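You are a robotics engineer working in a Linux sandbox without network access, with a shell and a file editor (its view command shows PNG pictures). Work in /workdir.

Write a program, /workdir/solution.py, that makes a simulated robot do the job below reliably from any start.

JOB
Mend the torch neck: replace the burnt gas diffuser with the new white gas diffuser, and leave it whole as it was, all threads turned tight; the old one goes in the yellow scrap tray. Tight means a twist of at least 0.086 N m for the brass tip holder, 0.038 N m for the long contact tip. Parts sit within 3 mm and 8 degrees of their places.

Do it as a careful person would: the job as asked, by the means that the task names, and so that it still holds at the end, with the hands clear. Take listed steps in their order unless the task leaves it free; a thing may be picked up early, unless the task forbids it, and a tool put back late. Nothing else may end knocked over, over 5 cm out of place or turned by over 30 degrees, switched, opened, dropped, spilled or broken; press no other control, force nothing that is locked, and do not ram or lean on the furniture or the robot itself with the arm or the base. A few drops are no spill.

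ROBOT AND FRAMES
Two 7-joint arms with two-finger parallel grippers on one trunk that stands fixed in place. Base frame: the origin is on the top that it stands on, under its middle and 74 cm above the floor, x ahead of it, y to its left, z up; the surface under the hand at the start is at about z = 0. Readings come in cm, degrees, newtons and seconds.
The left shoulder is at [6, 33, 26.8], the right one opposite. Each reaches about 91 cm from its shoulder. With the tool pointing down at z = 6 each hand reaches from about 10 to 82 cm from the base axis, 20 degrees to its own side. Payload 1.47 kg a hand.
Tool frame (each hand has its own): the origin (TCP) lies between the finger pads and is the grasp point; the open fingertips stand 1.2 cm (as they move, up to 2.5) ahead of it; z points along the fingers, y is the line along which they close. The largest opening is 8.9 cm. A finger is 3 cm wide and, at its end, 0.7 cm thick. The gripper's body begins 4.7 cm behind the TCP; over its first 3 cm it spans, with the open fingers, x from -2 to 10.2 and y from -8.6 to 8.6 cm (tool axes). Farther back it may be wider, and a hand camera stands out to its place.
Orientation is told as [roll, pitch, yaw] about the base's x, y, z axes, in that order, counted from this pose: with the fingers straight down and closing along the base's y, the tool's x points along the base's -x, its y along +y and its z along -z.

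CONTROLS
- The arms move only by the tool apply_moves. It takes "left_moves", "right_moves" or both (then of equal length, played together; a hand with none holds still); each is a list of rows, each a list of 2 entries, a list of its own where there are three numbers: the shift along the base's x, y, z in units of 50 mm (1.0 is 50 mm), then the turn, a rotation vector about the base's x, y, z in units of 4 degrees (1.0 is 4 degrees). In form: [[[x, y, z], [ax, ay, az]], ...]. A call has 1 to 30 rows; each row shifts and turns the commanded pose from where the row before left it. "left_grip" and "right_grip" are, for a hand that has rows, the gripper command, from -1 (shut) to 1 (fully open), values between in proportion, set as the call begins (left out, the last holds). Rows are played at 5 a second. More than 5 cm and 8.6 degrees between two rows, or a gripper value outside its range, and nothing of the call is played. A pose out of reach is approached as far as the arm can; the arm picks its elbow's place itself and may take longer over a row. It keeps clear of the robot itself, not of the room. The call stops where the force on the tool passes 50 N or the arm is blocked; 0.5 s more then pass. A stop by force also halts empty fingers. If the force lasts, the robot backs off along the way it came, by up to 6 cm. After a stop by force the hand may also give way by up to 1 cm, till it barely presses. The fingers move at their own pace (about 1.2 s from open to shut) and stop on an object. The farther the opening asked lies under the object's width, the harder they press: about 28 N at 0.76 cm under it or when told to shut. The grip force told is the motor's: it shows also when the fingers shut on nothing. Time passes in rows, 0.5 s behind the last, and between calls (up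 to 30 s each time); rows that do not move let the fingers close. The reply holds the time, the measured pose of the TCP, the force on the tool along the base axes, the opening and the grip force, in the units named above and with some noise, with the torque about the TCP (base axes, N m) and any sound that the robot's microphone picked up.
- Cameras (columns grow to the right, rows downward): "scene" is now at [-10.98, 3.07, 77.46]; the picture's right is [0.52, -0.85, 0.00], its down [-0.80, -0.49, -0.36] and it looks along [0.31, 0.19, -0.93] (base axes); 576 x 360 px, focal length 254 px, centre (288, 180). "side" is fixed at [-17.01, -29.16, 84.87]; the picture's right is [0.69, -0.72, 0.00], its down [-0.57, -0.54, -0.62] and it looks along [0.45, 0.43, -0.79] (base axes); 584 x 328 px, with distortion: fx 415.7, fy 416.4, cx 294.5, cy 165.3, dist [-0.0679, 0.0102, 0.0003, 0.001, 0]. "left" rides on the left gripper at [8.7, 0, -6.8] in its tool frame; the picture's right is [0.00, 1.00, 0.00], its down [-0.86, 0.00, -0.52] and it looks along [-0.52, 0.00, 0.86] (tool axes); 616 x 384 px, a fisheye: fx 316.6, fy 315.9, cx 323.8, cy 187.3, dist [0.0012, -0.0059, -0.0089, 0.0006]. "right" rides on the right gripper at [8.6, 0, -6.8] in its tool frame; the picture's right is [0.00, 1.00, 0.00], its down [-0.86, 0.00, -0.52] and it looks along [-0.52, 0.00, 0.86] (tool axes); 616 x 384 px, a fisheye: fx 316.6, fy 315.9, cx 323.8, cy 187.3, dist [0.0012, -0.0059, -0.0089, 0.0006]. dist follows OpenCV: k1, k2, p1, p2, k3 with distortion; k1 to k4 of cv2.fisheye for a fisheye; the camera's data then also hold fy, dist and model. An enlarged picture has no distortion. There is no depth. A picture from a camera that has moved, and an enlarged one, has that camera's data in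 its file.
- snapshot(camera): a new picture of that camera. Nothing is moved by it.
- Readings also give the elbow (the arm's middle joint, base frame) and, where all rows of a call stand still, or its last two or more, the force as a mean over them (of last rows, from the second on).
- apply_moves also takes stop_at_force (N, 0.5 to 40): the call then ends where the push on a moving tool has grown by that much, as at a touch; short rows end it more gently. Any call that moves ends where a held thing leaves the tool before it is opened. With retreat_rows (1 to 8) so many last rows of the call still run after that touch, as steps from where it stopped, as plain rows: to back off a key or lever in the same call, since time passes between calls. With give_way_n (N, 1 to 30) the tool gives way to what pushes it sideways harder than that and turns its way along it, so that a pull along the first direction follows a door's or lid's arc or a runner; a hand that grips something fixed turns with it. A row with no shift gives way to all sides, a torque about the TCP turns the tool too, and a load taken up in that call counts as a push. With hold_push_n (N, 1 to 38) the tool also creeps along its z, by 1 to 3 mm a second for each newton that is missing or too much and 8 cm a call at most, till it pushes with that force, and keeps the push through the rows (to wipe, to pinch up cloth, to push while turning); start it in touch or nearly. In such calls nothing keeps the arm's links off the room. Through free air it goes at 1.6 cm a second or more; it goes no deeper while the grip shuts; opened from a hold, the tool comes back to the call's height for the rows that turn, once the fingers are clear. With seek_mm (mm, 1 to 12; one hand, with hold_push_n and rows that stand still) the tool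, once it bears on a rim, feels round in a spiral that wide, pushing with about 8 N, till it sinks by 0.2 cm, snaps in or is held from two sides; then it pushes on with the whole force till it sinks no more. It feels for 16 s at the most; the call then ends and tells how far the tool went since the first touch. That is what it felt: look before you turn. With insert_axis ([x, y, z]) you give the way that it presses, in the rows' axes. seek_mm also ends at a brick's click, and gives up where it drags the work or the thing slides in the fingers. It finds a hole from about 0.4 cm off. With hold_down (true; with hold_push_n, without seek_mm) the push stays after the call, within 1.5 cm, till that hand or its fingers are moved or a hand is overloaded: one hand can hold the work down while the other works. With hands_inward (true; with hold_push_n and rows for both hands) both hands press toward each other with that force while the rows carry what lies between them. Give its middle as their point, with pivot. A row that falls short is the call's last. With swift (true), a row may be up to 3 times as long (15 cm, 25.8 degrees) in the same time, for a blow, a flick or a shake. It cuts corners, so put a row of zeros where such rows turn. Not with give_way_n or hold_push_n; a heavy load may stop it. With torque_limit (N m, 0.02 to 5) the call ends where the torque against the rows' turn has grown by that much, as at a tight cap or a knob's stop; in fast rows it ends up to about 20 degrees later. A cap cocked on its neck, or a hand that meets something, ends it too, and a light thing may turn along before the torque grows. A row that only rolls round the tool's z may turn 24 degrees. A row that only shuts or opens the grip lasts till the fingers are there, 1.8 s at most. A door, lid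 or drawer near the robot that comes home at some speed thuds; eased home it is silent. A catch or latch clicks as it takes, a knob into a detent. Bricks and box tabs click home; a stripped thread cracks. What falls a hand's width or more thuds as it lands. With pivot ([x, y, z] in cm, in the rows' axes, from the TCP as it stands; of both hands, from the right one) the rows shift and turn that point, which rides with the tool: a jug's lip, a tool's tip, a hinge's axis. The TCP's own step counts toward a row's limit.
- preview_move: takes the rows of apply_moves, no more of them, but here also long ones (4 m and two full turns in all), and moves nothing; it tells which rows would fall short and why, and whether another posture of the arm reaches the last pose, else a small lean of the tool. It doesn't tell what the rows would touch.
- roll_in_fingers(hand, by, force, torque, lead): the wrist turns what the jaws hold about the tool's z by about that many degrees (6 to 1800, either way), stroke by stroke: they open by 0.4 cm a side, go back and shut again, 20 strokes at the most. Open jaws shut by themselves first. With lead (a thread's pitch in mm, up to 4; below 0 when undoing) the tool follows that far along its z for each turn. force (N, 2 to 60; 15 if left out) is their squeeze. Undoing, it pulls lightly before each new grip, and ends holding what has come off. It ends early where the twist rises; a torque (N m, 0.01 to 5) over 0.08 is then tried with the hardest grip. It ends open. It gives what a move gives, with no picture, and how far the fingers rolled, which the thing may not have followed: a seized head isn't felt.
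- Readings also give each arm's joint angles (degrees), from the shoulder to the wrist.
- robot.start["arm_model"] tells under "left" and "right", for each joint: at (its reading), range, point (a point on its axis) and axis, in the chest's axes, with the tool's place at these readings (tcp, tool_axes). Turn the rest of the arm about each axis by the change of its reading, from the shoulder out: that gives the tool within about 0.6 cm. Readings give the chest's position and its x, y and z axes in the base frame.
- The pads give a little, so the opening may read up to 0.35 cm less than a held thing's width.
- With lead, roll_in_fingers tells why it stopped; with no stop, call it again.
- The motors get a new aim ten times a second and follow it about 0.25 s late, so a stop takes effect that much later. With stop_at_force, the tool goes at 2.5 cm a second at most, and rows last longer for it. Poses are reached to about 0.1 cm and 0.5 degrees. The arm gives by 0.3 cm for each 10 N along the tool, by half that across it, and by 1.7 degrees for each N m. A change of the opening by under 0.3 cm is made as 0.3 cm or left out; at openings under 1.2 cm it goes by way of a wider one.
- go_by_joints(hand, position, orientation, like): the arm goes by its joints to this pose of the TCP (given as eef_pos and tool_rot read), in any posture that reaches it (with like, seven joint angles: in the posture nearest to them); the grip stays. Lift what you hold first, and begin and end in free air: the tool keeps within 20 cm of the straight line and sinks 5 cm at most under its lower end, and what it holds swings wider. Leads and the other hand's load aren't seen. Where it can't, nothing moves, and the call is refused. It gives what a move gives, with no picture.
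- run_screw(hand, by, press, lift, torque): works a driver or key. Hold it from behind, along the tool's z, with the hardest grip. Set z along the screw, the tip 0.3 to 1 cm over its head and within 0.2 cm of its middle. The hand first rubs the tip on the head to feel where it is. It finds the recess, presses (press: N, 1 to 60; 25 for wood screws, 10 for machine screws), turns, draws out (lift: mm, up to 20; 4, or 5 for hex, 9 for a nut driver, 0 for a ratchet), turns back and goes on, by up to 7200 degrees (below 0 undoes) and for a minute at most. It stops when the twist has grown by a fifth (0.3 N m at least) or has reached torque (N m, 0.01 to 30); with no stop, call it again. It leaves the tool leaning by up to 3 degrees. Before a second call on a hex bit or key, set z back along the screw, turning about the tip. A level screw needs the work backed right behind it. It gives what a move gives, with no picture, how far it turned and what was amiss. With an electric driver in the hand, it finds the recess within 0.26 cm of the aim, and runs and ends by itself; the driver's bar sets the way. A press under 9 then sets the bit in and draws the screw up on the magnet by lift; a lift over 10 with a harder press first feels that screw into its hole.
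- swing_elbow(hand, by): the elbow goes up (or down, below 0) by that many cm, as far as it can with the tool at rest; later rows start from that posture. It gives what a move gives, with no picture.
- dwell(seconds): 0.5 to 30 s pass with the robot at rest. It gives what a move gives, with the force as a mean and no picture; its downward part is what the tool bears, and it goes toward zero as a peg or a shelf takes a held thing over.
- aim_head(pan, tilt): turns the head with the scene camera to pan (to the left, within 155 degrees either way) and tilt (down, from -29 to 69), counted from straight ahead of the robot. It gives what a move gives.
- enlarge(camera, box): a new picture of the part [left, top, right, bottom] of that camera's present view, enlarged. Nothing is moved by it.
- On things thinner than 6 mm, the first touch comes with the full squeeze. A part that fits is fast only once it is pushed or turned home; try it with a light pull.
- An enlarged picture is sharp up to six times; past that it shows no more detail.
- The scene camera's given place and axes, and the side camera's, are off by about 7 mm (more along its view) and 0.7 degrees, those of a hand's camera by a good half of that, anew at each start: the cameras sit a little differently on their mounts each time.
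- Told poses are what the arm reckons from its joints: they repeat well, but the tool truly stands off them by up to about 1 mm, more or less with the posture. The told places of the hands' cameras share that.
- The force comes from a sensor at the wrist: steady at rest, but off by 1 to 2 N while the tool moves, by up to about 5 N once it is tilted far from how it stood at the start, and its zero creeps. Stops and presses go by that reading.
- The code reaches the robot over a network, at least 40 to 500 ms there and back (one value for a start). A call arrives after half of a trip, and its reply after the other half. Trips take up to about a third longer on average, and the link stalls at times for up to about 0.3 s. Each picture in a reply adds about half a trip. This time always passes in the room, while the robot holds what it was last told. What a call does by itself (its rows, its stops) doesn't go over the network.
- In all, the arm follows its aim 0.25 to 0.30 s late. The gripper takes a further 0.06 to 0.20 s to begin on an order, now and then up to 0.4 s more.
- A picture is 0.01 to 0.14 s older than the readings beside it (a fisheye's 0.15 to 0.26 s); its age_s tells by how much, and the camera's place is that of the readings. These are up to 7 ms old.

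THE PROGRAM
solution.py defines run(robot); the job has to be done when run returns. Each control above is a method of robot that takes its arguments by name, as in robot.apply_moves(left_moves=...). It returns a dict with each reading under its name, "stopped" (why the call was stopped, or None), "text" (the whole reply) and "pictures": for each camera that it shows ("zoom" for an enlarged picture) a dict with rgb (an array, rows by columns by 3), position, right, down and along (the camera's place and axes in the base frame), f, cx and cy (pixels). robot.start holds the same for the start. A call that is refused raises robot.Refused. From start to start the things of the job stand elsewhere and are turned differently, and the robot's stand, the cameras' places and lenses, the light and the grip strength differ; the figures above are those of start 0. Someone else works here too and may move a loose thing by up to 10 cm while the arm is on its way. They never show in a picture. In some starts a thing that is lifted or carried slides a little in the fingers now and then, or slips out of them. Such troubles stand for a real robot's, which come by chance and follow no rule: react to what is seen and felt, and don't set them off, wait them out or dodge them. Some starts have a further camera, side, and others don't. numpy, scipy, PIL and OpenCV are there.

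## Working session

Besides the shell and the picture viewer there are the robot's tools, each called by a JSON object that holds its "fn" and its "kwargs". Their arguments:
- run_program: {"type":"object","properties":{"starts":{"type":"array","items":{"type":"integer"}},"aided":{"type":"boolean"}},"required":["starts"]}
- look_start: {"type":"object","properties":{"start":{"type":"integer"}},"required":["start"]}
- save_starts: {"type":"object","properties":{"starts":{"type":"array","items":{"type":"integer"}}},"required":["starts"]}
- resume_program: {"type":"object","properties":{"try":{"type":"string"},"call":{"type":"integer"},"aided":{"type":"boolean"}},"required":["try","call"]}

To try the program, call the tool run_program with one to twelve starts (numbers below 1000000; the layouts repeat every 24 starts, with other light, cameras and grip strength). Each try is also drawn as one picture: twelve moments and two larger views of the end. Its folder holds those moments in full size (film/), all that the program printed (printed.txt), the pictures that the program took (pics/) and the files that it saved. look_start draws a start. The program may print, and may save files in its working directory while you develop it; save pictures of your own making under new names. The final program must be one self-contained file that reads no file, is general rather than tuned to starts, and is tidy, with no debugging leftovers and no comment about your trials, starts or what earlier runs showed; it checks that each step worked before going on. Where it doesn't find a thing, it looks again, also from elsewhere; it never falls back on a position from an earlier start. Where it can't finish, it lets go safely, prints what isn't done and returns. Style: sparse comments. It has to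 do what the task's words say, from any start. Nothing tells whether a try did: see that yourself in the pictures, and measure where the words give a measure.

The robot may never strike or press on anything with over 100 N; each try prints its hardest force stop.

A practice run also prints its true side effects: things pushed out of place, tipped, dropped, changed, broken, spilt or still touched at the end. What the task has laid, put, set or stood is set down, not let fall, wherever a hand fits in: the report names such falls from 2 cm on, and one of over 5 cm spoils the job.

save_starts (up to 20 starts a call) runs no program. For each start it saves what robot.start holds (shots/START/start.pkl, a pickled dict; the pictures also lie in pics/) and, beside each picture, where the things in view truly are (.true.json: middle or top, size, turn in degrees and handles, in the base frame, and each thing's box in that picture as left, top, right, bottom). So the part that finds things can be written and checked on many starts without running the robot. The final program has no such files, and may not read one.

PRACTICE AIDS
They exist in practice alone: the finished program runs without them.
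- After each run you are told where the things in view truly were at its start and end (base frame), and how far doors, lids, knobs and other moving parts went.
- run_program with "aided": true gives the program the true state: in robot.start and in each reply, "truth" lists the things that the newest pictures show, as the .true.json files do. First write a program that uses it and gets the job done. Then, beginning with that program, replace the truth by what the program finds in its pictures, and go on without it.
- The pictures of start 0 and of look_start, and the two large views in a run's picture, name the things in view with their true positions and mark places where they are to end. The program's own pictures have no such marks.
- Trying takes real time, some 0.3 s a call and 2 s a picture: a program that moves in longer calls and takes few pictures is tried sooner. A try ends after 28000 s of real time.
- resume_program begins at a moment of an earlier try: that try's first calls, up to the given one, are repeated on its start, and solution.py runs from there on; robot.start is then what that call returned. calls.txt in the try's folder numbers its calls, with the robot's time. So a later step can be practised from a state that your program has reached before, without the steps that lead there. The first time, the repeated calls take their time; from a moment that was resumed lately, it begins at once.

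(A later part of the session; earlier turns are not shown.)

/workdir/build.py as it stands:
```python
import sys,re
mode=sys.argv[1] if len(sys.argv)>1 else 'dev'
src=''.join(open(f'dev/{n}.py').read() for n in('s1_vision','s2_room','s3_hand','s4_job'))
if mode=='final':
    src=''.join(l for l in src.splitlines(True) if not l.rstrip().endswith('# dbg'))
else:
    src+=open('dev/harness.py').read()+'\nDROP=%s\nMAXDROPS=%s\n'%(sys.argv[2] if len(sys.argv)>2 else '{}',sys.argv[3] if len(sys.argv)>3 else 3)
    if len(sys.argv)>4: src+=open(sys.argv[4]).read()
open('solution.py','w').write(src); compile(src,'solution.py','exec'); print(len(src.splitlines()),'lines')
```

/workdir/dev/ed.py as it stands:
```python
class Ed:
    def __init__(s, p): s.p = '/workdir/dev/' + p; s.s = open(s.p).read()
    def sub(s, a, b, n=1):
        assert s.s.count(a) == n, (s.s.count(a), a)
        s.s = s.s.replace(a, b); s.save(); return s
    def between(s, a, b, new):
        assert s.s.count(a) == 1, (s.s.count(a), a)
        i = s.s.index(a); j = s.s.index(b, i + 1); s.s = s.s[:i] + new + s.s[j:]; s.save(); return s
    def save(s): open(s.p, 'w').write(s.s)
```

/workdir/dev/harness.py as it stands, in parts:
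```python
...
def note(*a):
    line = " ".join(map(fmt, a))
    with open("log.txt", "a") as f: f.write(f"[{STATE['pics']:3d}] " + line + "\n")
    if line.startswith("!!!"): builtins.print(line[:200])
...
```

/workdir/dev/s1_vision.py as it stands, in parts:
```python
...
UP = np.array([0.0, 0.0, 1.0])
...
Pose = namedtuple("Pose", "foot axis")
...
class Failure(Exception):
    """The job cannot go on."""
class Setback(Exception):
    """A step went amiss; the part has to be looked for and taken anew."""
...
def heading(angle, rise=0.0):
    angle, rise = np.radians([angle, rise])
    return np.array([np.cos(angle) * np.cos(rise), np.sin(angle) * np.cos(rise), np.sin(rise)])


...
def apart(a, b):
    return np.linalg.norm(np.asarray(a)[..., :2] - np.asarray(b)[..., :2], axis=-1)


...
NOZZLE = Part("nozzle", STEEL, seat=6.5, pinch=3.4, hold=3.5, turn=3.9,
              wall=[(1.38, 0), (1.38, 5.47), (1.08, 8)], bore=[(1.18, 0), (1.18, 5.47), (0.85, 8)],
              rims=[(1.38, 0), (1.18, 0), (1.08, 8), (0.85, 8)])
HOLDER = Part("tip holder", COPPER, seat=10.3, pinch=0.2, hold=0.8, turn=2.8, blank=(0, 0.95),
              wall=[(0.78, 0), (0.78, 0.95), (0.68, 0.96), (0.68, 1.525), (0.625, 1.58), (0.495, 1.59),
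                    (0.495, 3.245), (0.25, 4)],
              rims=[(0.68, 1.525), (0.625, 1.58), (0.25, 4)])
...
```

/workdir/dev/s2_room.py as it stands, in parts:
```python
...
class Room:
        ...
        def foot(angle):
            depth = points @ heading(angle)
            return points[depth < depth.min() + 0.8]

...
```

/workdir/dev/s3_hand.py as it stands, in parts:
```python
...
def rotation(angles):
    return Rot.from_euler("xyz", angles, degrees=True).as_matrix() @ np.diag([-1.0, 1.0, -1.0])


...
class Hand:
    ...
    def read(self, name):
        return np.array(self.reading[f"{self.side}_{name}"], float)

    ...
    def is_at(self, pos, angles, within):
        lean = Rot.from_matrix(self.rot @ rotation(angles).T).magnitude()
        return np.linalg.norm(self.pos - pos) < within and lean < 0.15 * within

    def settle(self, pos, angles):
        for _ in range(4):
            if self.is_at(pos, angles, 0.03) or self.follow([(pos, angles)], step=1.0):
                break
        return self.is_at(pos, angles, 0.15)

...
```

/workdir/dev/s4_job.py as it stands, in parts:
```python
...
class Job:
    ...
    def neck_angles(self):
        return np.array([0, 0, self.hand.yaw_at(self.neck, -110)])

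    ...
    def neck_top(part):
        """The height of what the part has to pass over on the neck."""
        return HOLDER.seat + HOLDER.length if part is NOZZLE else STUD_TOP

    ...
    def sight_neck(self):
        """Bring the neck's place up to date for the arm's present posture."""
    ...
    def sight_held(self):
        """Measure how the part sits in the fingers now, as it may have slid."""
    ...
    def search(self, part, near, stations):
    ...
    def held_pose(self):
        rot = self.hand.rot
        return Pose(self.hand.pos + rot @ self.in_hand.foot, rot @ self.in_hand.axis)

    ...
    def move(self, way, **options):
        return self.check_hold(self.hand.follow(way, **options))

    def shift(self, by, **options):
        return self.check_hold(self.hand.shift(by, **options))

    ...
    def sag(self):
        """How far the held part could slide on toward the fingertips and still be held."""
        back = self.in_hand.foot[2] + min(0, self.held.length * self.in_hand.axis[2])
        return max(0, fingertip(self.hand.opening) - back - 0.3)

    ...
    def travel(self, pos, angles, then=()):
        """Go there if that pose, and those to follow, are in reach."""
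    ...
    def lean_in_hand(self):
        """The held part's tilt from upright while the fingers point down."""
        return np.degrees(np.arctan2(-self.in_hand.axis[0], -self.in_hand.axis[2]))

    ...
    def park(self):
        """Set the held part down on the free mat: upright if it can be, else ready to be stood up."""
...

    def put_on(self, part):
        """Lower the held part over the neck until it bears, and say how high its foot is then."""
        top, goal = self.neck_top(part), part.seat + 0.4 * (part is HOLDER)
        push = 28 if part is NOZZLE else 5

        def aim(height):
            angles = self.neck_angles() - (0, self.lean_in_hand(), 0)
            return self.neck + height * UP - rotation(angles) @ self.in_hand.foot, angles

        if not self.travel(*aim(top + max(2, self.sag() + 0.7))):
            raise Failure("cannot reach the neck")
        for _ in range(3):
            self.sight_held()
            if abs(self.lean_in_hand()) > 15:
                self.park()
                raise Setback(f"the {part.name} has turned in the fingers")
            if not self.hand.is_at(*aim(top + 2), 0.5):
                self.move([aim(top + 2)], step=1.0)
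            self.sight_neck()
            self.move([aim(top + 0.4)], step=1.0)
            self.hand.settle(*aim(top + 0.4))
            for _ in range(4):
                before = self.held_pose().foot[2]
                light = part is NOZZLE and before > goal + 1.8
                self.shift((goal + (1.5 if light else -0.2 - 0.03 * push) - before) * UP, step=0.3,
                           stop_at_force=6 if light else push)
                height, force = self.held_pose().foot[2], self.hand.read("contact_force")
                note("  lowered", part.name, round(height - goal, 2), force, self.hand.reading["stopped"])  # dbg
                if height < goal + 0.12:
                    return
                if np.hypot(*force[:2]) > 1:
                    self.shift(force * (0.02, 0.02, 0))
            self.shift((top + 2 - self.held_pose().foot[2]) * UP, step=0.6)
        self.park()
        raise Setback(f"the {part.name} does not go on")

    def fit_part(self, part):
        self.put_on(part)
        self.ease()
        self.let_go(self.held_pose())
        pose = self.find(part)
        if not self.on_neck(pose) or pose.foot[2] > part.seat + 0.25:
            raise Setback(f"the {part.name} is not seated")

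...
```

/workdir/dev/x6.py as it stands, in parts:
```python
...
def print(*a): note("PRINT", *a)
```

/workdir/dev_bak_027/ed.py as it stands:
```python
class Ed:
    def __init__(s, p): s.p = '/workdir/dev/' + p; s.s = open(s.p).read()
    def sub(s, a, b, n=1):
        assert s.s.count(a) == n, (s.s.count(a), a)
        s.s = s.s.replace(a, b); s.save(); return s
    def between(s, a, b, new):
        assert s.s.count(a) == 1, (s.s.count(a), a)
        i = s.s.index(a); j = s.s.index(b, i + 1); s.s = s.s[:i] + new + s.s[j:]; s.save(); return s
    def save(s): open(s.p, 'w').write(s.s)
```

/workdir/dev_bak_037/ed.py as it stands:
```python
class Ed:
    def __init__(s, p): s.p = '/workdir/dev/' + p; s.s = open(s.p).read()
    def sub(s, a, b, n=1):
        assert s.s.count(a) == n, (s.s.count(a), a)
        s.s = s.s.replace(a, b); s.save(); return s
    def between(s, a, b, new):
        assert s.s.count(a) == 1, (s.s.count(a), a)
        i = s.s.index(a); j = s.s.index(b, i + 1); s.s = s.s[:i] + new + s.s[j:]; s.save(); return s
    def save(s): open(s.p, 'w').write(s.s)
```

{"fn": "run_program", "kwargs": {"starts": [1020,1021,1022,1023,1024,1025,1026,1027,1028,1029,1030,1031]}}

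```text
start 1020: the program ran to its end; ended at 695 s after 307 calls; force stops 0; side effects: none; picture: runs/039_start1020/film.png
truly, at the start (base frame, cm): white gas diffuser middle [22.5, 21.2, 1.9], turned -101.0 degrees; long contact tip middle [24.5, 3.0, 12.9], turned -90.0 degrees; push-on nozzle middle [24.5, 3.0, 10.5], turned -90.0 degrees; scrap tray top [23.4, -13.5, 0.4], turned -111.0 degrees; leaflet middle [44.6, -0.3, 12.8], turned -98.0 degrees; torch neck stand middle [24.5, 3.0, 5.6], turned -90.0 degrees; yellow scrap tray middle [23.4, -13.5, 1.4], turned -111.0 degrees; spares board middle [22.5, 21.2, 0.9], turned -101.0 degrees; contact tip box middle [53.5, 35.0, 1.4], turned -90.0 degrees
truly, at the end (base frame, cm): white gas diffuser middle [24.6, 3.0, 8.7], turned -91.0 degrees; long contact tip middle [24.5, 3.0, 12.9], turned -64.0 degrees; push-on nozzle middle [24.5, 3.1, 10.5], turned -118.0 degrees; burnt gas diffuser middle [23.3, -13.6, 1.4], turned -125.0 degrees; scrap tray top [23.4, -13.5, 0.4], turned -111.0 degrees; yellow scrap tray middle [23.4, -13.5, 1.4], turned -111.0 degrees; leaflet middle [44.6, -0.3, 12.8], turned -98.0 degrees; torch neck stand middle [24.5, 3.0, 5.6], turned -90.0 degrees; blanket weight middle [32.3, 73.5, 2.3], turned -90.0 degrees; blanket weight middle [25.1, 74.3, 2.3], turned -90.0 degrees; orange spatter blanket middle [24.5, 53.9, 2.3], its own corners [[22.6, 55.0, 0.1], [19.7, 40.6, 2.7], [24.0, 52.9, 6.7], [31.9, 69.5, 0.6]], 24% lying open; blanket weight middle [17.8, 73.5, 2.3], turned -90.0 degrees; weight rack middle [21.5, 82.5, 0.9], turned -90.0 degrees; blanket weight middle [10.6, 74.3, 2.3], turned -90.0 degrees
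Done: the new diffuser is in the neck and the burnt one in the tray.

start 1021: the program ran to its end; ended at 655 s after 317 calls; force stops 0; side effects: none; picture: runs/039_start1021/film.png
truly, at the start (base frame, cm): white gas diffuser middle [22.1, 13.8, 1.9], turned -91.0 degrees; long contact tip middle [24.5, -2.0, 12.9], turned -90.0 degrees; push-on nozzle middle [24.5, -2.0, 10.5], turned -90.0 degrees; scrap tray top [23.2, -19.4, 0.4], turned -123.0 degrees; leaflet middle [44.4, 0.8, 12.8], turned -84.0 degrees; yellow scrap tray middle [23.2, -19.4, 1.4], turned -123.0 degrees; spares board middle [22.1, 13.8, 0.9], turned -91.0 degrees; torch neck stand middle [24.5, -2.0, 5.6], turned -90.0 degrees
truly, at the end (base frame, cm): white gas diffuser middle [24.6, -2.0, 8.7], turned -85.0 degrees; brass tip holder middle [24.5, -2.0, 11.1], turned -83.0 degrees; long contact tip middle [24.5, -2.0, 12.9], turned -83.0 degrees; push-on nozzle middle [24.5, -2.0, 10.5], turned -87.0 degrees; burnt gas diffuser middle [23.4, -19.5, 1.4], turned -130.0 degrees; scrap tray top [23.3, -19.4, 0.4], turned -123.0 degrees; yellow scrap tray middle [23.3, -19.4, 1.4], turned -123.0 degrees; torch neck stand middle [24.5, -2.0, 5.6], turned -90.0 degrees; leaflet middle [44.4, 0.8, 12.8], turned -84.0 degrees; blanket weight middle [32.4, 68.5, 2.3], turned -90.0 degrees; blanket weight middle [25.1, 69.3, 2.3], turned -90.0 degrees; blanket weight middle [17.9, 68.5, 2.3], turned -90.0 degrees; weight rack middle [21.5, 77.5, 0.9], turned -90.0 degrees; orange spatter blanket middle [24.5, 48.9, 2.3], its own corners [[22.6, 50.0, 0.1], [19.7, 35.6, 2.7], [24.0, 47.9, 6.7], [31.9, 64.5, 0.6]], 24% lying open; spares board middle [22.1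, 13.8, 0.9], turned -91.0 degrees; blanket weight middle [10.6, 69.3, 2.3], turned -90.0 degrees
Done: the new diffuser is in the neck and the burnt one in the tray.

start 1022: the program ran to its end; ended at 728 s after 380 calls; force stops 0; side effects: none; picture: runs/039_start1022/film.png
truly, at the start (base frame, cm): white gas diffuser middle [24.9, 17.1, 1.9], turned -66.0 degrees; long contact tip middle [24.5, -2.0, 12.9], turned -90.0 degrees; push-on nozzle middle [24.5, -2.0, 10.5], turned -90.0 degrees; scrap tray top [25.6, -24.8, 0.4], turned -88.0 degrees; leaflet middle [46.9, 0.0, 12.8], turned -99.0 degrees; yellow scrap tray middle [25.6, -24.8, 1.4], turned -88.0 degrees; torch neck stand middle [24.5, -2.0, 5.6], turned -90.0 degrees; spares board middle [24.9, 17.1, 0.9], turned -66.0 degrees; contact tip box middle [53.5, 30.0, 1.4], turned -90.0 degrees
truly, at the end (base frame, cm): white gas diffuser middle [24.6, -2.0, 8.7], turned -57.0 degrees; long contact tip middle [24.5, -2.0, 12.9], turned -123.0 degrees; push-on nozzle middle [24.5, -2.0, 10.5], turned -116.0 degrees; burnt gas diffuser middle [26.3, -24.6, 1.4], turned -145.0 degrees; scrap tray top [25.6, -24.8, 0.4], turned -88.0 degrees; yellow scrap tray middle [25.6, -24.8, 1.4], turned -88.0 degrees; torch neck stand middle [24.5, -2.0, 5.6], turned -90.0 degrees; leaflet middle [46.9, 0.0, 12.8], turned -99.0 degrees; blanket weight middle [32.3, 68.5, 2.3], turned -90.0 degrees; blanket weight middle [25.1, 69.3, 2.3], turned -90.0 degrees; blanket weight middle [17.8, 68.5, 2.3], turned -90.0 degrees; weight rack middle [21.5, 77.5, 0.9], turned -90.0 degrees; orange spatter blanket middle [24.5, 48.9, 2.3], its own corners [[22.6, 50.0, 0.1], [19.7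, 35.6, 2.7], [24.0, 47.9, 6.7], [31.9, 64.5, 0.6]], 24% lying open; blanket weight middle [10.6, 69.3, 2.3], turned -90.0 degrees
Trying again: the tip holder slipped out of the fingers.
Done: the new diffuser is in the neck and the burnt one in the tray.

start 1023: the program ran to its end; ended at 820 s after 380 calls; force stops 0; side effects: none; picture: runs/039_start1023/film.png
truly, at the start (base frame, cm): white gas diffuser middle [23.4, 16.0, 1.9], turned -115.0 degrees; long contact tip middle [24.5, -2.0, 12.9], turned -90.0 degrees; push-on nozzle middle [24.5, -2.0, 10.5], turned -90.0 degrees; scrap tray top [23.3, -20.2, 0.4], turned -87.0 degrees; leaflet middle [49.8, -4.6, 12.8], turned -73.0 degrees; yellow scrap tray middle [23.3, -20.2, 1.4], turned -87.0 degrees; torch neck stand middle [24.5, -2.0, 5.6], turned -90.0 degrees; spares board middle [23.4, 16.0, 0.9], turned -115.0 degrees
truly, at the end (base frame, cm): white gas diffuser middle [24.5, -2.0, 8.7], turned -109.0 degrees; brass tip holder middle [24.5, -2.0, 11.1], turned -91.0 degrees; long contact tip middle [24.5, -2.0, 12.9], turned -91.0 degrees; push-on nozzle middle [24.5, -2.0, 10.5], turned -87.0 degrees; burnt gas diffuser middle [23.6, -19.9, 1.4], turned -132.0 degrees; scrap tray top [23.3, -20.2, 0.4], turned -87.0 degrees; yellow scrap tray middle [23.3, -20.2, 1.4], turned -87.0 degrees; torch neck stand middle [24.5, -2.0, 5.6], turned -90.0 degrees; leaflet middle [49.8, -4.6, 12.8], turned -73.0 degrees; blanket weight middle [32.4, 68.5, 2.3], turned -90.0 degrees; blanket weight middle [25.1, 69.3, 2.3], turned -90.0 degrees; blanket weight middle [17.9, 68.5, 2.3], turned -90.0 degrees; weight rack middle [21.5, 77.5, 0.9], turned -90.0 degrees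; orange spatter blanket middle [24.5, 48.9, 2.3], its own corners [[22.6, 50.0, 0.1], [19.7, 35.6, 2.7], [24.0, 47.9, 6.7], [31.9, 64.5, 0.6]], 24% lying open; blanket weight middle [10.6, 69.3, 2.3], turned -90.0 degrees; spares board middle [23.4, 16.0, 0.9], turned -115.0 degrees
Trying again: the nozzle does not go on.
Done: the new diffuser is in the neck and the burnt one in the tray.

start 1024: the program ran to its end; ended at 755 s after 325 calls; force stops 0; side effects: none; picture: runs/039_start1024/film.png
truly, at the start (base frame, cm): white gas diffuser middle [26.1, 15.2, 1.9], turned -111.0 degrees; long contact tip middle [24.5, -2.0, 12.9], turned -90.0 degrees; push-on nozzle middle [24.5, -2.0, 10.5], turned -90.0 degrees; scrap tray top [23.0, -16.2, 0.4], turned -93.0 degrees; leaflet middle [48.9, -1.9, 12.8], turned -94.0 degrees; spares board middle [26.1, 15.2, 0.9], turned -111.0 degrees; torch neck stand middle [24.5, -2.0, 5.6], turned -90.0 degrees; yellow scrap tray middle [23.0, -16.2, 1.4], turned -93.0 degrees; contact tip box middle [53.5, 30.0, 1.4], turned -90.0 degrees
truly, at the end (base frame, cm): white gas diffuser middle [24.5, -2.0, 8.7], turned -100.0 degrees; long contact tip middle [24.5, -2.0, 12.9], turned -68.0 degrees; push-on nozzle middle [24.5, -1.9, 10.5], turned -88.0 degrees; burnt gas diffuser middle [23.0, -16.4, 1.4], turned -123.0 degrees; scrap tray top [23.0, -16.2, 0.4], turned -93.0 degrees; yellow scrap tray middle [23.0, -16.2, 1.4], turned -93.0 degrees; torch neck stand middle [24.5, -2.0, 5.6], turned -90.0 degrees; leaflet middle [48.9, -1.9, 12.8], turned -94.0 degrees; blanket weight middle [32.3, 68.5, 2.3], turned -90.0 degrees; blanket weight middle [25.1, 69.3, 2.3], turned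 -90.0 degrees; blanket weight middle [17.8, 68.5, 2.3], turned -90.0 degrees; weight rack middle [21.5, 77.5, 0.9], turned -90.0 degrees; orange spatter blanket middle [24.5, 48.9, 2.3], its own corners [[22.6, 50.0, 0.1], [19.7, 35.6, 2.7], [24.0, 47.9, 6.7], [31.9, 64.5, 0.6]], 24% lying open; spares board middle [26.1, 15.2, 0.9], turned -111.0 degrees; blanket weight middle [10.6, 69.3, 2.3], turned -90.0 degrees
Done: the new diffuser is in the neck and the burnt one in the tray.

start 1025: the program ran to its end; ended at 635 s after 328 calls; force stops 0; side effects: none; picture: runs/039_start1025/film.png
truly, at the start (base frame, cm): white gas diffuser middle [22.1, 12.8, 1.9], turned -94.0 degrees; long contact tip middle [24.5, -2.0, 12.9], turned -90.0 degrees; push-on nozzle middle [24.5, -2.0, 10.5], turned -90.0 degrees; scrap tray top [22.6, -19.7, 0.4], turned -99.0 degrees; leaflet middle [45.8, -5.1, 12.8], turned -80.0 degrees; yellow scrap tray middle [22.6, -19.7, 1.4], turned -99.0 degrees; torch neck stand middle [24.5, -2.0, 5.6], turned -90.0 degrees; spares board middle [22.1, 12.8, 0.9], turned -94.0 degrees
truly, at the end (base frame, cm): white gas diffuser middle [24.5, -2.0, 8.7], turned -86.0 degrees; long contact tip middle [24.5, -2.0, 12.9], turned -41.0 degrees; push-on nozzle middle [24.5, -2.0, 10.5], turned -87.0 degrees; burnt gas diffuser middle [23.3, -19.4, 1.4], turned -130.0 degrees; scrap tray top [22.6, -19.7, 0.4], turned -99.0 degrees; yellow scrap tray middle [22.6, -19.7, 1.4], turned -99.0 degrees; torch neck stand middle [24.5, -2.0, 5.6], turned -90.0 degrees; leaflet middle [45.8, -5.1, 12.8], turned -80.0 degrees; blanket weight middle [32.3, 68.5, 2.3], turned -90.0 degrees; blanket weight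 middle [25.1, 69.3, 2.3], turned -90.0 degrees; blanket weight middle [17.8, 68.5, 2.3], turned -90.0 degrees; weight rack middle [21.5, 77.5, 0.9], turned -90.0 degrees; orange spatter blanket middle [24.5, 48.9, 2.3], its own corners [[22.6, 50.0, 0.1], [19.7, 35.6, 2.7], [24.0, 47.9, 6.7], [31.9, 64.5, 0.6]], 24% lying open; spares board middle [22.1, 12.8, 0.9], turned -94.0 degrees; blanket weight middle [10.6, 69.3, 2.3], turned -90.0 degrees
Done: the new diffuser is in the neck and the burnt one in the tray.

start 1026: the program ran to its end; ended at 623 s after 333 calls; force stops 0; side effects: none; picture: runs/039_start1026/film.png
truly, at the start (base frame, cm): white gas diffuser middle [22.3, 15.4, 1.9], turned -63.0 degrees; long contact tip middle [24.5, -2.0, 12.9], turned -90.0 degrees; push-on nozzle middle [24.5, -2.0, 10.5], turned -90.0 degrees; scrap tray top [23.6, -20.6, 0.4], turned -114.0 degrees; leaflet middle [44.1, 2.9, 12.8], turned -90.0 degrees; yellow scrap tray middle [23.6, -20.6, 1.4], turned -114.0 degrees; torch neck stand middle [24.5, -2.0, 5.6], turned -90.0 degrees; spares board middle [22.3, 15.4, 0.9], turned -63.0 degrees
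truly, at the end (base frame, cm): white gas diffuser middle [24.5, -2.0, 8.7], turned -55.0 degrees; brass tip holder middle [24.5, -2.0, 11.1], turned -40.0 degrees; long contact tip middle [24.5, -2.0, 12.9], turned -40.0 degrees; push-on nozzle middle [24.5, -2.0, 10.5], turned -87.0 degrees; burnt gas diffuser middle [24.0, -20.4, 1.4], turned -134.0 degrees; scrap tray top [23.6, -20.6, 0.4], turned -114.0 degrees; yellow scrap tray middle [23.6, -20.6, 1.4], turned -114.0 degrees; torch neck stand middle [24.5, -2.0, 5.6], turned -90.0 degrees; leaflet middle [44.1, 2.9, 12.8], turned -90.0 degrees; blanket weight middle [32.4, 68.5, 2.3], turned -90.0 degrees; blanket weight middle [25.1, 69.3, 2.3], turned -90.0 degrees; blanket weight middle [17.9, 68.5, 2.3], turned -90.0 degrees; weight rack middle [21.5, 77.5, 0.9], turned -90.0 degrees; orange spatter blanket middle [24.5, 48.9, 2.3], its own corners [[22.6, 50.0, 0.1], [19.7, 35.6, 2.7], [24.0, 47.9, 6.7], [31.9, 64.5, 0.6]], 24% lying open; blanket weight middle [10.6, 69.3, 2.3], turned -90.0 degrees; spares board middle [22.3, 15.4, 0.9], turned -63.0 degrees
Done: the new diffuser is in the neck and the burnt one in the tray.

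start 1027: the program ran to its end; ended at 722 s after 316 calls; force stops 0; side effects: none; picture: runs/039_start1027/film.png
truly, at the start (base frame, cm): white gas diffuser middle [25.1, 13.6, 1.9], turned -95.0 degrees; long contact tip middle [24.5, -2.0, 12.9], turned -90.0 degrees; push-on nozzle middle [24.5, -2.0, 10.5], turned -90.0 degrees; scrap tray top [24.0, -21.7, 0.4], turned -52.0 degrees; leaflet middle [47.8, -6.7, 12.8], turned -83.0 degrees; spares board middle [25.1, 13.6, 0.9], turned -95.0 degrees; torch neck stand middle [24.5, -2.0, 5.6], turned -90.0 degrees; yellow scrap tray middle [24.0, -21.7, 1.4], turned -52.0 degrees; contact tip box middle [53.5, 30.0, 1.4], turned -90.0 degrees; gas nozzle box middle [61.5, 30.0, 1.8], turned -90.0 degrees
truly, at the end (base frame, cm): white gas diffuser middle [24.6, -1.9, 8.7], turned -84.0 degrees; long contact tip middle [24.5, -2.0, 12.9], turned -82.0 degrees; push-on nozzle middle [24.6, -1.9, 10.5], turned -87.0 degrees; burnt gas diffuser middle [21.7, -22.3, 1.4], turned -136.0 degrees; scrap tray top [24.0, -21.7, 0.4], turned -52.0 degrees; yellow scrap tray middle [24.0, -21.7, 1.4], turned -52.0 degrees; torch neck stand middle [24.5, -2.0, 5.6], turned -90.0 degrees; leaflet middle [47.8, -6.7, 12.8], turned -83.0 degrees; blanket weight middle [32.3, 68.5, 2.3], turned -90.0 degrees; blanket weight middle [25.1, 69.3, 2.3], turned -90.0 degrees; blanket weight middle [17.8, 68.5, 2.3], turned -90.0 degrees; weight rack middle [21.5, 77.5, 0.9], turned -90.0 degrees; orange spatter blanket middle [24.5, 48.9, 2.3], its own corners [[22.6, 50.0, 0.1], [19.7, 35.6, 2.7], [24.0, 47.9, 6.7], [31.9, 64.5, 0.6]], 24% lying open
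Done: the new diffuser is in the neck and the burnt one in the tray.

start 1028: the program ran to its end; ended at 828 s after 351 calls; force stops 0; side effects: none; picture: runs/039_start1028/film.png
truly, at the start (base frame, cm): white gas diffuser middle [26.6, 16.5, 1.9], turned -101.0 degrees; long contact tip middle [24.5, -2.0, 12.9], turned -90.0 degrees; push-on nozzle middle [24.5, -2.0, 10.5], turned -90.0 degrees; scrap tray top [26.1, -22.8, 0.4], turned -85.0 degrees; leaflet middle [47.1, -1.8, 12.8], turned -86.0 degrees; yellow scrap tray middle [26.1, -22.8, 1.4], turned -85.0 degrees; spares board middle [26.6, 16.5, 0.9], turned -101.0 degrees; torch neck stand middle [24.5, -2.0, 5.6], turned -90.0 degrees; contact tip box middle [53.5, 30.0, 1.4], turned -90.0 degrees
truly, at the end (base frame, cm): white gas diffuser middle [24.5, -1.9, 8.7], turned -90.0 degrees; long contact tip middle [24.5, -2.0, 12.9], turned -64.0 degrees; push-on nozzle middle [24.5, -2.0, 10.5], turned -88.0 degrees; burnt gas diffuser middle [26.1, -22.8, 1.4], turned -142.0 degrees; scrap tray top [26.1, -22.8, 0.4], turned -85.0 degrees; yellow scrap tray middle [26.1, -22.8, 1.4], turned -85.0 degrees; torch neck stand middle [24.5, -2.0, 5.6], turned -90.0 degrees; leaflet middle [47.1, -1.8, 12.8], turned -86.0 degrees; blanket weight middle [32.3, 68.5, 2.3], turned -90.0 degrees; blanket weight middle [25.1, 69.3, 2.3], turned -90.0 degrees; blanket weight middle [17.8, 68.5, 2.3], turned -90.0 degrees; weight rack middle [21.5, 77.5, 0.9], turned -90.0 degrees; orange spatter blanket middle [24.5, 48.9, 2.3], its own corners [[22.6, 50.0, 0.1], [19.7, 35.6, 2.7], [24.0, 47.9, 6.7], [31.9, 64.5, 0.6]], 24% lying open; blanket weight middle [10.6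, 69.3, 2.3], turned -90.0 degrees
Done: the new diffuser is in the neck and the burnt one in the tray.

start 1029: the program ran to its end; ended at 763 s after 369 calls; force stops 0; side effects: none; picture: runs/039_start1029/film.png
truly, at the start (base frame, cm): white gas diffuser middle [28.4, 26.5, 1.9], turned -95.0 degrees; long contact tip middle [24.5, 8.0, 12.9], turned -90.0 degrees; push-on nozzle middle [24.5, 8.0, 10.5], turned -90.0 degrees; scrap tray top [24.0, -11.3, 0.4], turned -75.0 degrees; spares board middle [28.4, 26.5, 0.9], turned -95.0 degrees; leaflet middle [49.3, 9.0, 12.8], turned -95.0 degrees; contact tip box middle [53.5, 40.0, 1.4], turned -90.0 degrees; torch neck stand middle [24.5, 8.0, 5.6], turned -90.0 degrees
truly, at the end (base frame, cm): white gas diffuser middle [24.5, 8.0, 8.7], turned -79.0 degrees; long contact tip middle [24.5, 8.0, 12.9], turned -109.0 degrees; push-on nozzle middle [24.6, 8.1, 10.5], turned -81.0 degrees; burnt gas diffuser middle [24.0, -11.6, 1.4], turned -125.0 degrees; scrap tray top [24.0, -11.3, 0.4], turned -75.0 degrees; yellow scrap tray middle [24.0, -11.3, 1.4], turned -75.0 degrees; torch neck stand middle [24.5, 8.0, 5.6], turned -90.0 degrees; orange spatter blanket middle [24.4, 58.9, 2.3], its own corners [[22.6, 60.0, 0.1], [19.7, 45.6, 2.7], [24.0, 57.9, 6.7], [31.9, 74.5, 0.6]], 24% lying open; leaflet middle [49.3, 9.0, 12.8], turned -95.0 degrees; blanket weight middle [32.3, 78.5, 2.3], turned -90.0 degrees; blanket weight middle [25.1, 79.3, 2.3], turned -90.0 degrees; blanket weight middle [17.8, 78.5, 2.3], turned -90.0 degrees
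Trying again: the washer slipped out of the fingers.
Done: the new diffuser is in the neck and the burnt one in the tray.

start 1030: the program ran to its end; ended at 684 s after 342 calls; force stops 0; side effects: none; picture: runs/039_start1030/film.png
truly, at the start (base frame, cm): white gas diffuser middle [26.8, 11.9, 1.9], turned -93.0 degrees; long contact tip middle [24.5, -7.0, 12.9], turned -90.0 degrees; push-on nozzle middle [24.5, -7.0, 10.5], turned -90.0 degrees; scrap tray top [23.6, -28.3, 0.4], turned -82.0 degrees; leaflet middle [49.3, -11.7, 12.8], turned -96.0 degrees; contact tip box middle [53.5, 25.0, 1.4], turned -90.0 degrees; gas nozzle box middle [61.5, 25.0, 1.8], turned -90.0 degrees; spares board middle [26.8, 11.9, 0.9], turned -93.0 degrees; yellow scrap tray middle [23.6, -28.3, 1.4], turned -82.0 degrees; drive roller box middle [69.5, 25.0, 1.6], turned -90.0 degrees; torch neck stand middle [24.5, -7.0, 5.6], turned -90.0 degrees
truly, at the end (base frame, cm): white gas diffuser middle [24.6, -7.0, 8.7], turned -85.0 degrees; long contact tip middle [24.5, -7.0, 12.9], turned -13.0 degrees; push-on nozzle middle [24.5, -7.0, 10.5], turned -90.0 degrees; burnt gas diffuser middle [26.1, -28.0, 1.4], turned 119.0 degrees; scrap tray top [23.6, -28.3, 0.4], turned -82.0 degrees; yellow scrap tray middle [23.6, -28.3, 1.4], turned -82.0 degrees; leaflet middle [49.3, -11.7, 12.8], turned -96.0 degrees; torch neck stand middle [24.5, -7.0, 5.6], turned -90.0 degrees; blanket weight middle [32.4, 63.5, 2.3], turned -90.0 degrees; blanket weight middle [25.1, 64.3, 2.3], turned -90.0 degrees; weight rack middle [21.5, 72.5, 0.9], turned -90.0 degrees; orange spatter blanket middle [24.5, 43.9, 2.3], its own corners [[22.6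, 45.0, 0.1], [19.7, 30.6, 2.7], [24.0, 42.9, 6.7], [31.9, 59.5, 0.6]], 24% lying open
Done: the new diffuser is in the neck and the burnt one in the tray.

start 1031: the program ran to its end; ended at 639 s after 324 calls; force stops 0; side effects: none; picture: runs/039_start1031/film.png
truly, at the start (base frame, cm): white gas diffuser middle [16.9, 22.5, 1.9], turned -84.0 degrees; long contact tip middle [19.5, 8.0, 12.9], turned -90.0 degrees; push-on nozzle middle [19.5, 8.0, 10.5], turned -90.0 degrees; scrap tray top [18.6, -13.6, 0.4], turned -78.0 degrees; leaflet middle [42.9, 7.1, 12.8], turned -106.0 degrees; contact tip box middle [48.5, 40.0, 1.4], turned -90.0 degrees; spares board middle [16.9, 22.5, 0.9], turned -84.0 degrees; gas nozzle box middle [56.5, 40.0, 1.8], turned -90.0 degrees; torch neck stand middle [19.5, 8.0, 5.6], turned -90.0 degrees
truly, at the end (base frame, cm): white gas diffuser middle [19.5, 8.0, 8.7], turned -72.0 degrees; long contact tip middle [19.5, 8.0, 12.9], turned -95.0 degrees; push-on nozzle middle [19.5, 8.0, 10.5], turned -91.0 degrees; burnt gas diffuser middle [18.6, -13.6, 1.4], turned -124.0 degrees; scrap tray top [18.7, -13.6, 0.4], turned -78.0 degrees; yellow scrap tray middle [18.7, -13.6, 1.4], turned -78.0 degrees; torch neck stand middle [19.5, 8.0, 5.6], turned -90.0 degrees; leaflet middle [42.9, 7.1, 12.8], turned -106.0 degrees; blanket weight middle [27.3, 78.5, 2.3], turned -90.0 degrees; orange spatter blanket middle [19.4, 58.9, 2.3], its own corners [[17.6, 60.0, 0.1], [14.7, 45.6, 2.7], [19.0, 57.9, 6.7], [26.9, 74.5, 0.6]], 24% lying open; blanket weight middle [20.1, 79.3, 2.3], turned -90.0 degrees; red blanket tray middle [53.0, 75.0, 1.5], turned -90.0 degrees; blanket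 weight middle [12.8, 78.5, 2.3], turned -90.0 degrees
Done: the new diffuser is in the neck and the burnt one in the tray.
```

```bash
cd /workdir && ls runs/039_start1023/pics/*.png | tail -18 | xargs -n1 basename | tr '\n' ' '; tail -100 runs/039_start1023/calls.txt | awk '{printf "%s:%s:%s ", $1,$2,substr($4,1,4)}'; python3 - <<'E'
import glob
from PIL import Image, ImageDraw
fs=sorted((f for f in glob.glob('/workdir/runs/039_start1023/pics/*.png')),key=lambda f:int(f.split('/')[-1].split('_')[0]))[-18:]
W=250
im=Image.new('RGB',(6*W,3*W))
for i,f in enumerate(fs):
    p=Image.open(f).convert('RGB').resize((W,W)); ImageDraw.Draw(p).text((3,3),f.split('/')[-1],fill='red'); im.paste(p,(i%6*W,i//6*W))
im.save('/workdir/v/a.png')
E
```

```text
312_zoom.png 316_zoom.png 327_zoom.png 332_zoom.png 334_zoom.png 345_zoom.png 346_zoom.png 358_zoom.png 359_zoom.png 373_zoom.png 382_zoom.png 385_zoom.png 396_zoom.png 401_zoom.png 403_zoom.png 414_zoom.png 418_right.png 421_zoom.png 281:644.1:appl 282:645.4:appl 283:646.8:appl 284:650.5:appl 285:651.8:appl 286:653.1:appl 287:654.5:appl 288:655.8:appl 289:656.2:enla 290:658.3:appl 291:660.4:appl 292:660.9:prev 293:666.4:appl 294:666.8:enla 295:668.9:appl 296:669.3:enla 297:671.0:appl 298:672.4:appl 299:673.7:appl 300:675.0:appl 301:676.3:appl 302:680.9:appl 303:682.4:appl 304:684.0:appl 305:685.4:appl 306:688.7:appl 307:689.1:enla 308:689.9:enla 309:691.7:appl 310:693.0:appl 311:694.3:appl 312:695.6:appl 313:697.0:appl 314:701.5:appl 315:703.0:appl 316:704.5:appl 317:705.9:appl 318:709.3:appl 319:709.7:enla 320:710.5:enla 321:712.3:appl 322:713.7:appl 323:715.0:appl 324:716.4:appl 325:717.8:appl 326:722.2:appl 327:723.7:appl 328:725.2:appl 329:726.7:appl 330:730.0:appl 331:730.7:prev 332:736.2:appl 333:736.6:enla 334:742.5:appl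 335:743.8:appl 336:745.3:appl 337:747.6:appl 338:748.7:appl 339:750.6:appl 340:751.3:prev 341:753.3:appl 342:753.7:enla 343:754.8:prev 344:756.5:appl 345:756.9:enla 346:758.5:appl 347:759.9:appl 348:761.2:appl 349:762.5:appl 350:766.4:appl 351:767.7:appl 352:769.1:appl 353:770.4:appl 354:771.8:appl 355:772.2:enla 356:774.2:appl 357:776.3:appl 358:776.8:prev 359:782.3:appl 360:782.6:enla 361:784.8:appl 362:785.1:enla 363:786.9:appl 364:788.2:appl 365:789.6:appl 366:795.3:appl 367:798.3:appl 368:799.6:appl 369:801.5:appl 370:803.6:appl 371:804.1:prev 372:805.8:appl 373:806.2:enla 374:807.3:prev 375:810.8:appl 376:811.2:snap 377:812.1:prev 378:816.8:appl 379:817.2:enla 380:820.2:appl 
```

View /workdir/v/a.png

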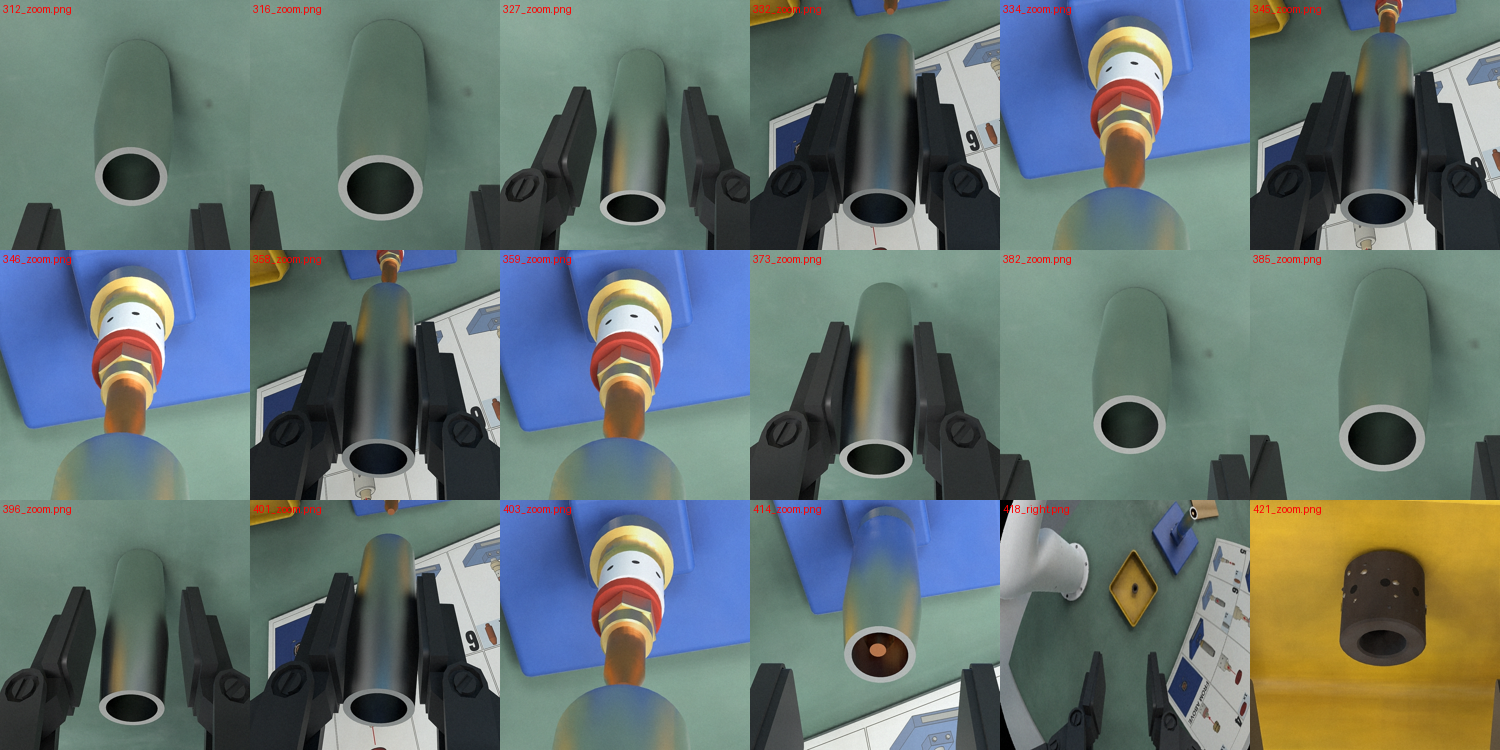

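```bash
cd /workdir && python3 build.py dev "{}" 0
```

```text
1625 lines
```

{"fn": "run_program", "kwargs": {"starts": [1023], "aided": true}}

```text
start 1023: the program ran to its end; ended at 863 s after 359 calls; force stops 0; side effects: none; picture: runs/040_start1023/film.png
truly, at the start (base frame, cm): white gas diffuser middle [23.4, 16.0, 1.9], turned -115.0 degrees; long contact tip middle [24.5, -2.0, 12.9], turned -90.0 degrees; push-on nozzle middle [24.5, -2.0, 10.5], turned -90.0 degrees; scrap tray top [23.3, -20.2, 0.4], turned -87.0 degrees; leaflet middle [49.8, -4.6, 12.8], turned -73.0 degrees; yellow scrap tray middle [23.3, -20.2, 1.4], turned -87.0 degrees; torch neck stand middle [24.5, -2.0, 5.6], turned -90.0 degrees; spares board middle [23.4, 16.0, 0.9], turned -115.0 degrees
truly, at the end (base frame, cm): white gas diffuser middle [24.5, -2.0, 8.7], turned -109.0 degrees; long contact tip middle [24.5, -2.0, 12.9], turned -127.0 degrees; push-on nozzle middle [24.5, -2.0, 10.5], turned -88.0 degrees; burnt gas diffuser middle [23.7, -19.8, 1.4], turned -131.0 degrees; scrap tray top [23.3, -20.2, 0.4], turned -87.0 degrees; torch neck stand middle [24.5, -2.0, 5.6], turned -90.0 degrees; yellow scrap tray middle [23.3, -20.2, 1.4], turned -87.0 degrees; leaflet middle [49.8, -4.6, 12.8], turned -73.0 degrees; blanket weight middle [32.4, 68.5, 2.3], turned -90.0 degrees; blanket weight middle [25.1, 69.3, 2.3], turned -90.0 degrees; blanket weight middle [17.9, 68.5, 2.3], turned -90.0 degrees; spares board middle [23.4, 16.0, 0.9], turned -115.0 degrees; weight rack middle [21.5, 77.5, 0.9], turned -90.0 degrees; orange spatter blanket middle [24.5, 48.9, 2.3], its own corners [[22.6, 50.0, 0.1], [19.7, 35.6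, 2.7], [24.0, 47.9, 6.7], [31.9, 64.5, 0.6]], 24% lying open; blanket weight middle [10.6, 69.3, 2.3], turned -90.0 degrees
Done: the new diffuser is in the neck and the burnt one in the tray.
CHECK ok [0.4 0.4 0. ] t 862.0 pics 56 drops 0
```

```bash
cd /workdir && cp final_v1.py solution.py; awk '/== push on the nozzle/{p=1} p' runs/040_start1023/log.txt | cut -c1-170 | head -70
```

```text
[ 47] == push on the nozzle 783.60
[ 48]   inspect nozzle [ 37.989 -36.692  -0.015] 0.80 1.00
[ 48]    found nozzle [38.0, -36.9, 4.0] [-0.01  0.21 -0.01] tilt 0 0
[ 48]   grasp [  0.      0.    -96.565] 4.16 [0.    0.    1.921]
[ 49]   confirm nozzle [-0.003 -0.005 -0.007] 0.82 1.00
[ 50]   confirm nozzle [-0.014 -0.01  -0.02 ] 0.78 1.00
[ 50]   closed nozzle 2.69 [0.3 0.  0. ]
[ 51]   held nozzle [-0.116  0.069  0.011] [ 0.004 -0.001 -1.   ] 0.93 | [-0.119  0.07   0.013] [ 0.003 -0.001 -1.   ] 0.93
[ 51]    held-vs-truth [-0.04  0.13 -0.08] tilt 0 -0.20
[ 52]   neck [-0.019 -0.009 -0.001] 0.74
[ 52]   lowered nozzle 1.58 [ 0.1  0.2 -1. ] None
[ 52]     ['heard: snap']
[ 52]   lowered nozzle -0.16 [-4.1 -6.5 18.3] None
[ 53]   on neck nozzle [ 0.059  0.007 -0.056] [-0.003  0.001  1.   ] 0.86 1.00
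[ 53]    found nozzle [24.5, -2.0, 10.5] [-0.08  0.13 -0.06] tilt 0 0
[ 53] == see that the burnt diffuser is still in the tray 843.30
[ 54] slab yellow tray [(array([ 23.232, -20.195,   3.151,   0.663]), np.float64(0.25))]
[ 55]   inspect burnt diffuser [ 23.657 -19.687   0.39 ] 0.92 1.00
[ 55]    found burnt diffuser [23.7, -19.8, 1.4] [-0.04  0.11 -0.01] tilt 0 0
[ 55] PRINT Done: the new diffuser is in the neck and the burnt one in the tray.
[ 56] PRINT CHECK ok [0.4 0.4 0. ] t 862.00 pics 56 drops 0
```

```bash
cd /workdir && python3 - <<'E'
import glob,re,collections,numpy as np
seq=collections.defaultdict(list); F=[]
for f in sorted(glob.glob('runs/03[3-7]_*/log.txt')+glob.glob('runs/04*/log.txt')):
    cur=None
    for l in open(f):
        k=re.search(r'lowered ([a-z ]+?) (-?[\d.]+) \[(.*?)\] (.*)',l)
        if k:
            if cur is None: cur=[]; seq[k[1]].append((f.split('/')[1],cur))
            cur.append((float(k[2]),[float(x) for x in k[3].split()]))
        elif 'heard' not in l: cur=None
for p,L in seq.items():
    n=2 if p=='nozzle' else 1
    print(p,len(L))
    for r,c in L:
        if len(c)>n: print('  ',r,c)
print('nozzle end forces',[c[-1][1][:2] for r,c in seq['nozzle']])
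E
```

```text
new diffuser 23
   033_start33 [(2.54, [-0.2, -0.1, 0.0]), (0.05, [-0.1, 0.1, 0.5])]
   037_start52 [(2.52, [-0.6, 0.4, -0.8]), (2.48, [-0.7, 0.1, -1.1]), (0.0, [-1.0, 0.3, -0.1])]
washer 24
   035_start45 [(0.52, [-0.9, -0.4, 0.4]), (-0.05, [-1.2, -0.2, 0.8])]
   037_start52 [(0.68, [-0.6, 0.5, -0.3]), (0.68, [-0.6, 0.5, -0.4]), (0.68, [-0.6, 0.5, -0.3]), (0.68, [-0.7, 0.5, -0.3])]
tip holder 23
   033_start29 [(0.31, [-0.2, -0.7, -0.4]), (-0.02, [-0.1, -0.3, 0.0])]
   035_start35 [(0.33, [-0.7, -0.8, 0.0]), (-0.0, [-0.2, 0.0, 1.0])]
   037_start56 [(0.28, [0.6, -1.0, -0.9]), (-0.04, [0.4, -0.4, 0.1])]
   037_start57 [(0.31, [0.2, -0.3, 0.1]), (-0.03, [0.2, -0.3, 0.7])]
nozzle 26
   035_start39 [(3.08, [0.4, 0.0, -0.9]), (1.56, [0.2, -0.8, -0.6]), (-0.09, [-3.0, -8.6, 20.9])]
   035_start45 [(3.1, [-1.1, 0.0, 0.2]), (3.1, [-1.0, 0.0, 0.2]), (3.1, [-1.0, -0.2, 0.3]), (3.07, [-0.8, -0.1, 0.4])]
   035_start46 [(3.69, [0.2, 0.0, -0.6]), (3.1, [0.8, 0.3, -0.8]), (1.46, [0.3, -0.2, -0.5]), (-0.09, [-3.0, -9.4, 21.8])]
   037_start53 [(3.12, [-0.8, 0.0, 0.6]), (3.12, [-0.8, -0.4, 0.8]), (3.11, [-0.7, -0.2, 0.9]), (3.11, [-0.7, -0.2, 0.8])]
   037_start53 [(3.1, [-0.6, -0.1, 0.7]), (3.1, [-0.6, 0.0, 0.7]), (3.1, [-0.6, 0.1, 0.8]), (3.1, [-0.6, -0.1, 0.9])]
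   037_start54 [(3.12, [-0.1, -0.1, -2.1]), (1.53, [-0.1, 0.2, -1.7]), (-0.27, [-2.6, -8.6, 17.8])]
nozzle end forces [[-1.8, -8.0], [-1.8, -8.9], [-2.6, -7.5], [-2.1, -8.2], [-3.3, -7.6], [-3.7, -8.0], [-5.3, -8.5], [-5.8, -6.4], [-3.2, -9.5], [-3.0, -8.6], [-3.1, -10.3], [-3.7, -8.6], [-0.8, -0.1], [-2.7, -6.9], [-3.0, -9.4], [-2.9, -6.8], [-5.2, -8.3], [-5.9, -7.5], [-0.7, -0.2], [-0.6, -0.1], [-1.7, -7.9], [-2.6, -8.6], [-4.0, -7.8], [-3.4, -7.1], [-2.6, -7.7], [-4.1, -6.5]]
```

```bash
cd /workdir && cp -r dev dev_bak_040 && python3 - <<'E'
import sys; sys.path.insert(0,'dev')
from ed import Ed
e=Ed('s4_job.py')
e.between('''    def put_on(self, part):''','''    def fit_part(self, part):''','''    def put_on(self, part):
        """Bring the held part over the neck and down to its seat."""
        top = self.neck_top(part)

        def aim(height):
            angles = self.neck_angles() - (0, self.lean_in_hand(), 0)
            return self.neck + height * UP - rotation(angles) @ self.in_hand.foot, angles

        if not self.travel(*aim(top + max(2, self.sag() + 0.7))):
            raise Failure("cannot reach the neck")
        for _ in range(3):
            self.sight_held()
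            if abs(self.lean_in_hand()) > 15:
                self.park()
                raise Setback(f"the {part.name} has turned in the fingers")
            if not self.hand.is_at(*aim(top + 2), 0.5):
                self.move([aim(top + 2)], step=1.0)
            self.sight_neck()
            self.move([aim(top + 0.4)], step=1.0)
            self.hand.settle(*aim(top + 0.4))
            if self.lower(part):
                return
            self.shift((top + 2 - self.held_pose().foot[2]) * UP, step=0.6)
        self.park()
        raise Setback(f"the {part.name} does not go on")

    def lower(self, part):
        """Go down till the held part is home, feeling round in a spiral where it catches on a rim."""
        goal, push = part.seat + 0.4 * (part is HOLDER), 28 if part is NOZZLE else 5
        sidesteps = iter(np.diff([0.055 * k ** 0.5 * heading(137.5 * k) for k in range(10)], axis=0))
        for _ in range(9):
            before = self.held_pose().foot[2]
            light = part is NOZZLE and before > goal + 1.8
            self.shift((goal + (1.5 if light else -0.2 - 0.03 * push) - before) * UP, step=0.3,
                       stop_at_force=6 if light else push)
            height, force = self.held_pose().foot[2], self.hand.read("contact_force")
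            note("  lowered", part.name, round(height - goal, 2), force, self.hand.reading["stopped"], self.held_pose().foot - self.neck)  # dbg
            if height < goal + 0.12:
                return True
            if np.hypot(*force[:2]) > 1:
                self.shift(force * (0.02, 0.02, 0))
            if height > before - 0.25:
                self.shift(next(sidesteps) + 0.1 * UP)
        return False

''')
E
cat > dev/x7.py <<'E'

_sh = Job.sight_held
def _biased(self):
    ok = _sh(self)
    if not hasattr(self, '_bias'):
        self._bias = heading(1e5 * float(np.abs(self.mount).sum()) % 360) * 0.1
        note("BIAS", self._bias)
    if self.held and apart(self.hand.pos, self.neck) < 3:
        self.in_hand = Pose(self.in_hand.foot + self._bias, self.in_hand.axis)
    return ok
Job.sight_held = _biased
E
python3 build.py dev "{}" 0 dev/x7.py
```

```text
1645 lines
```

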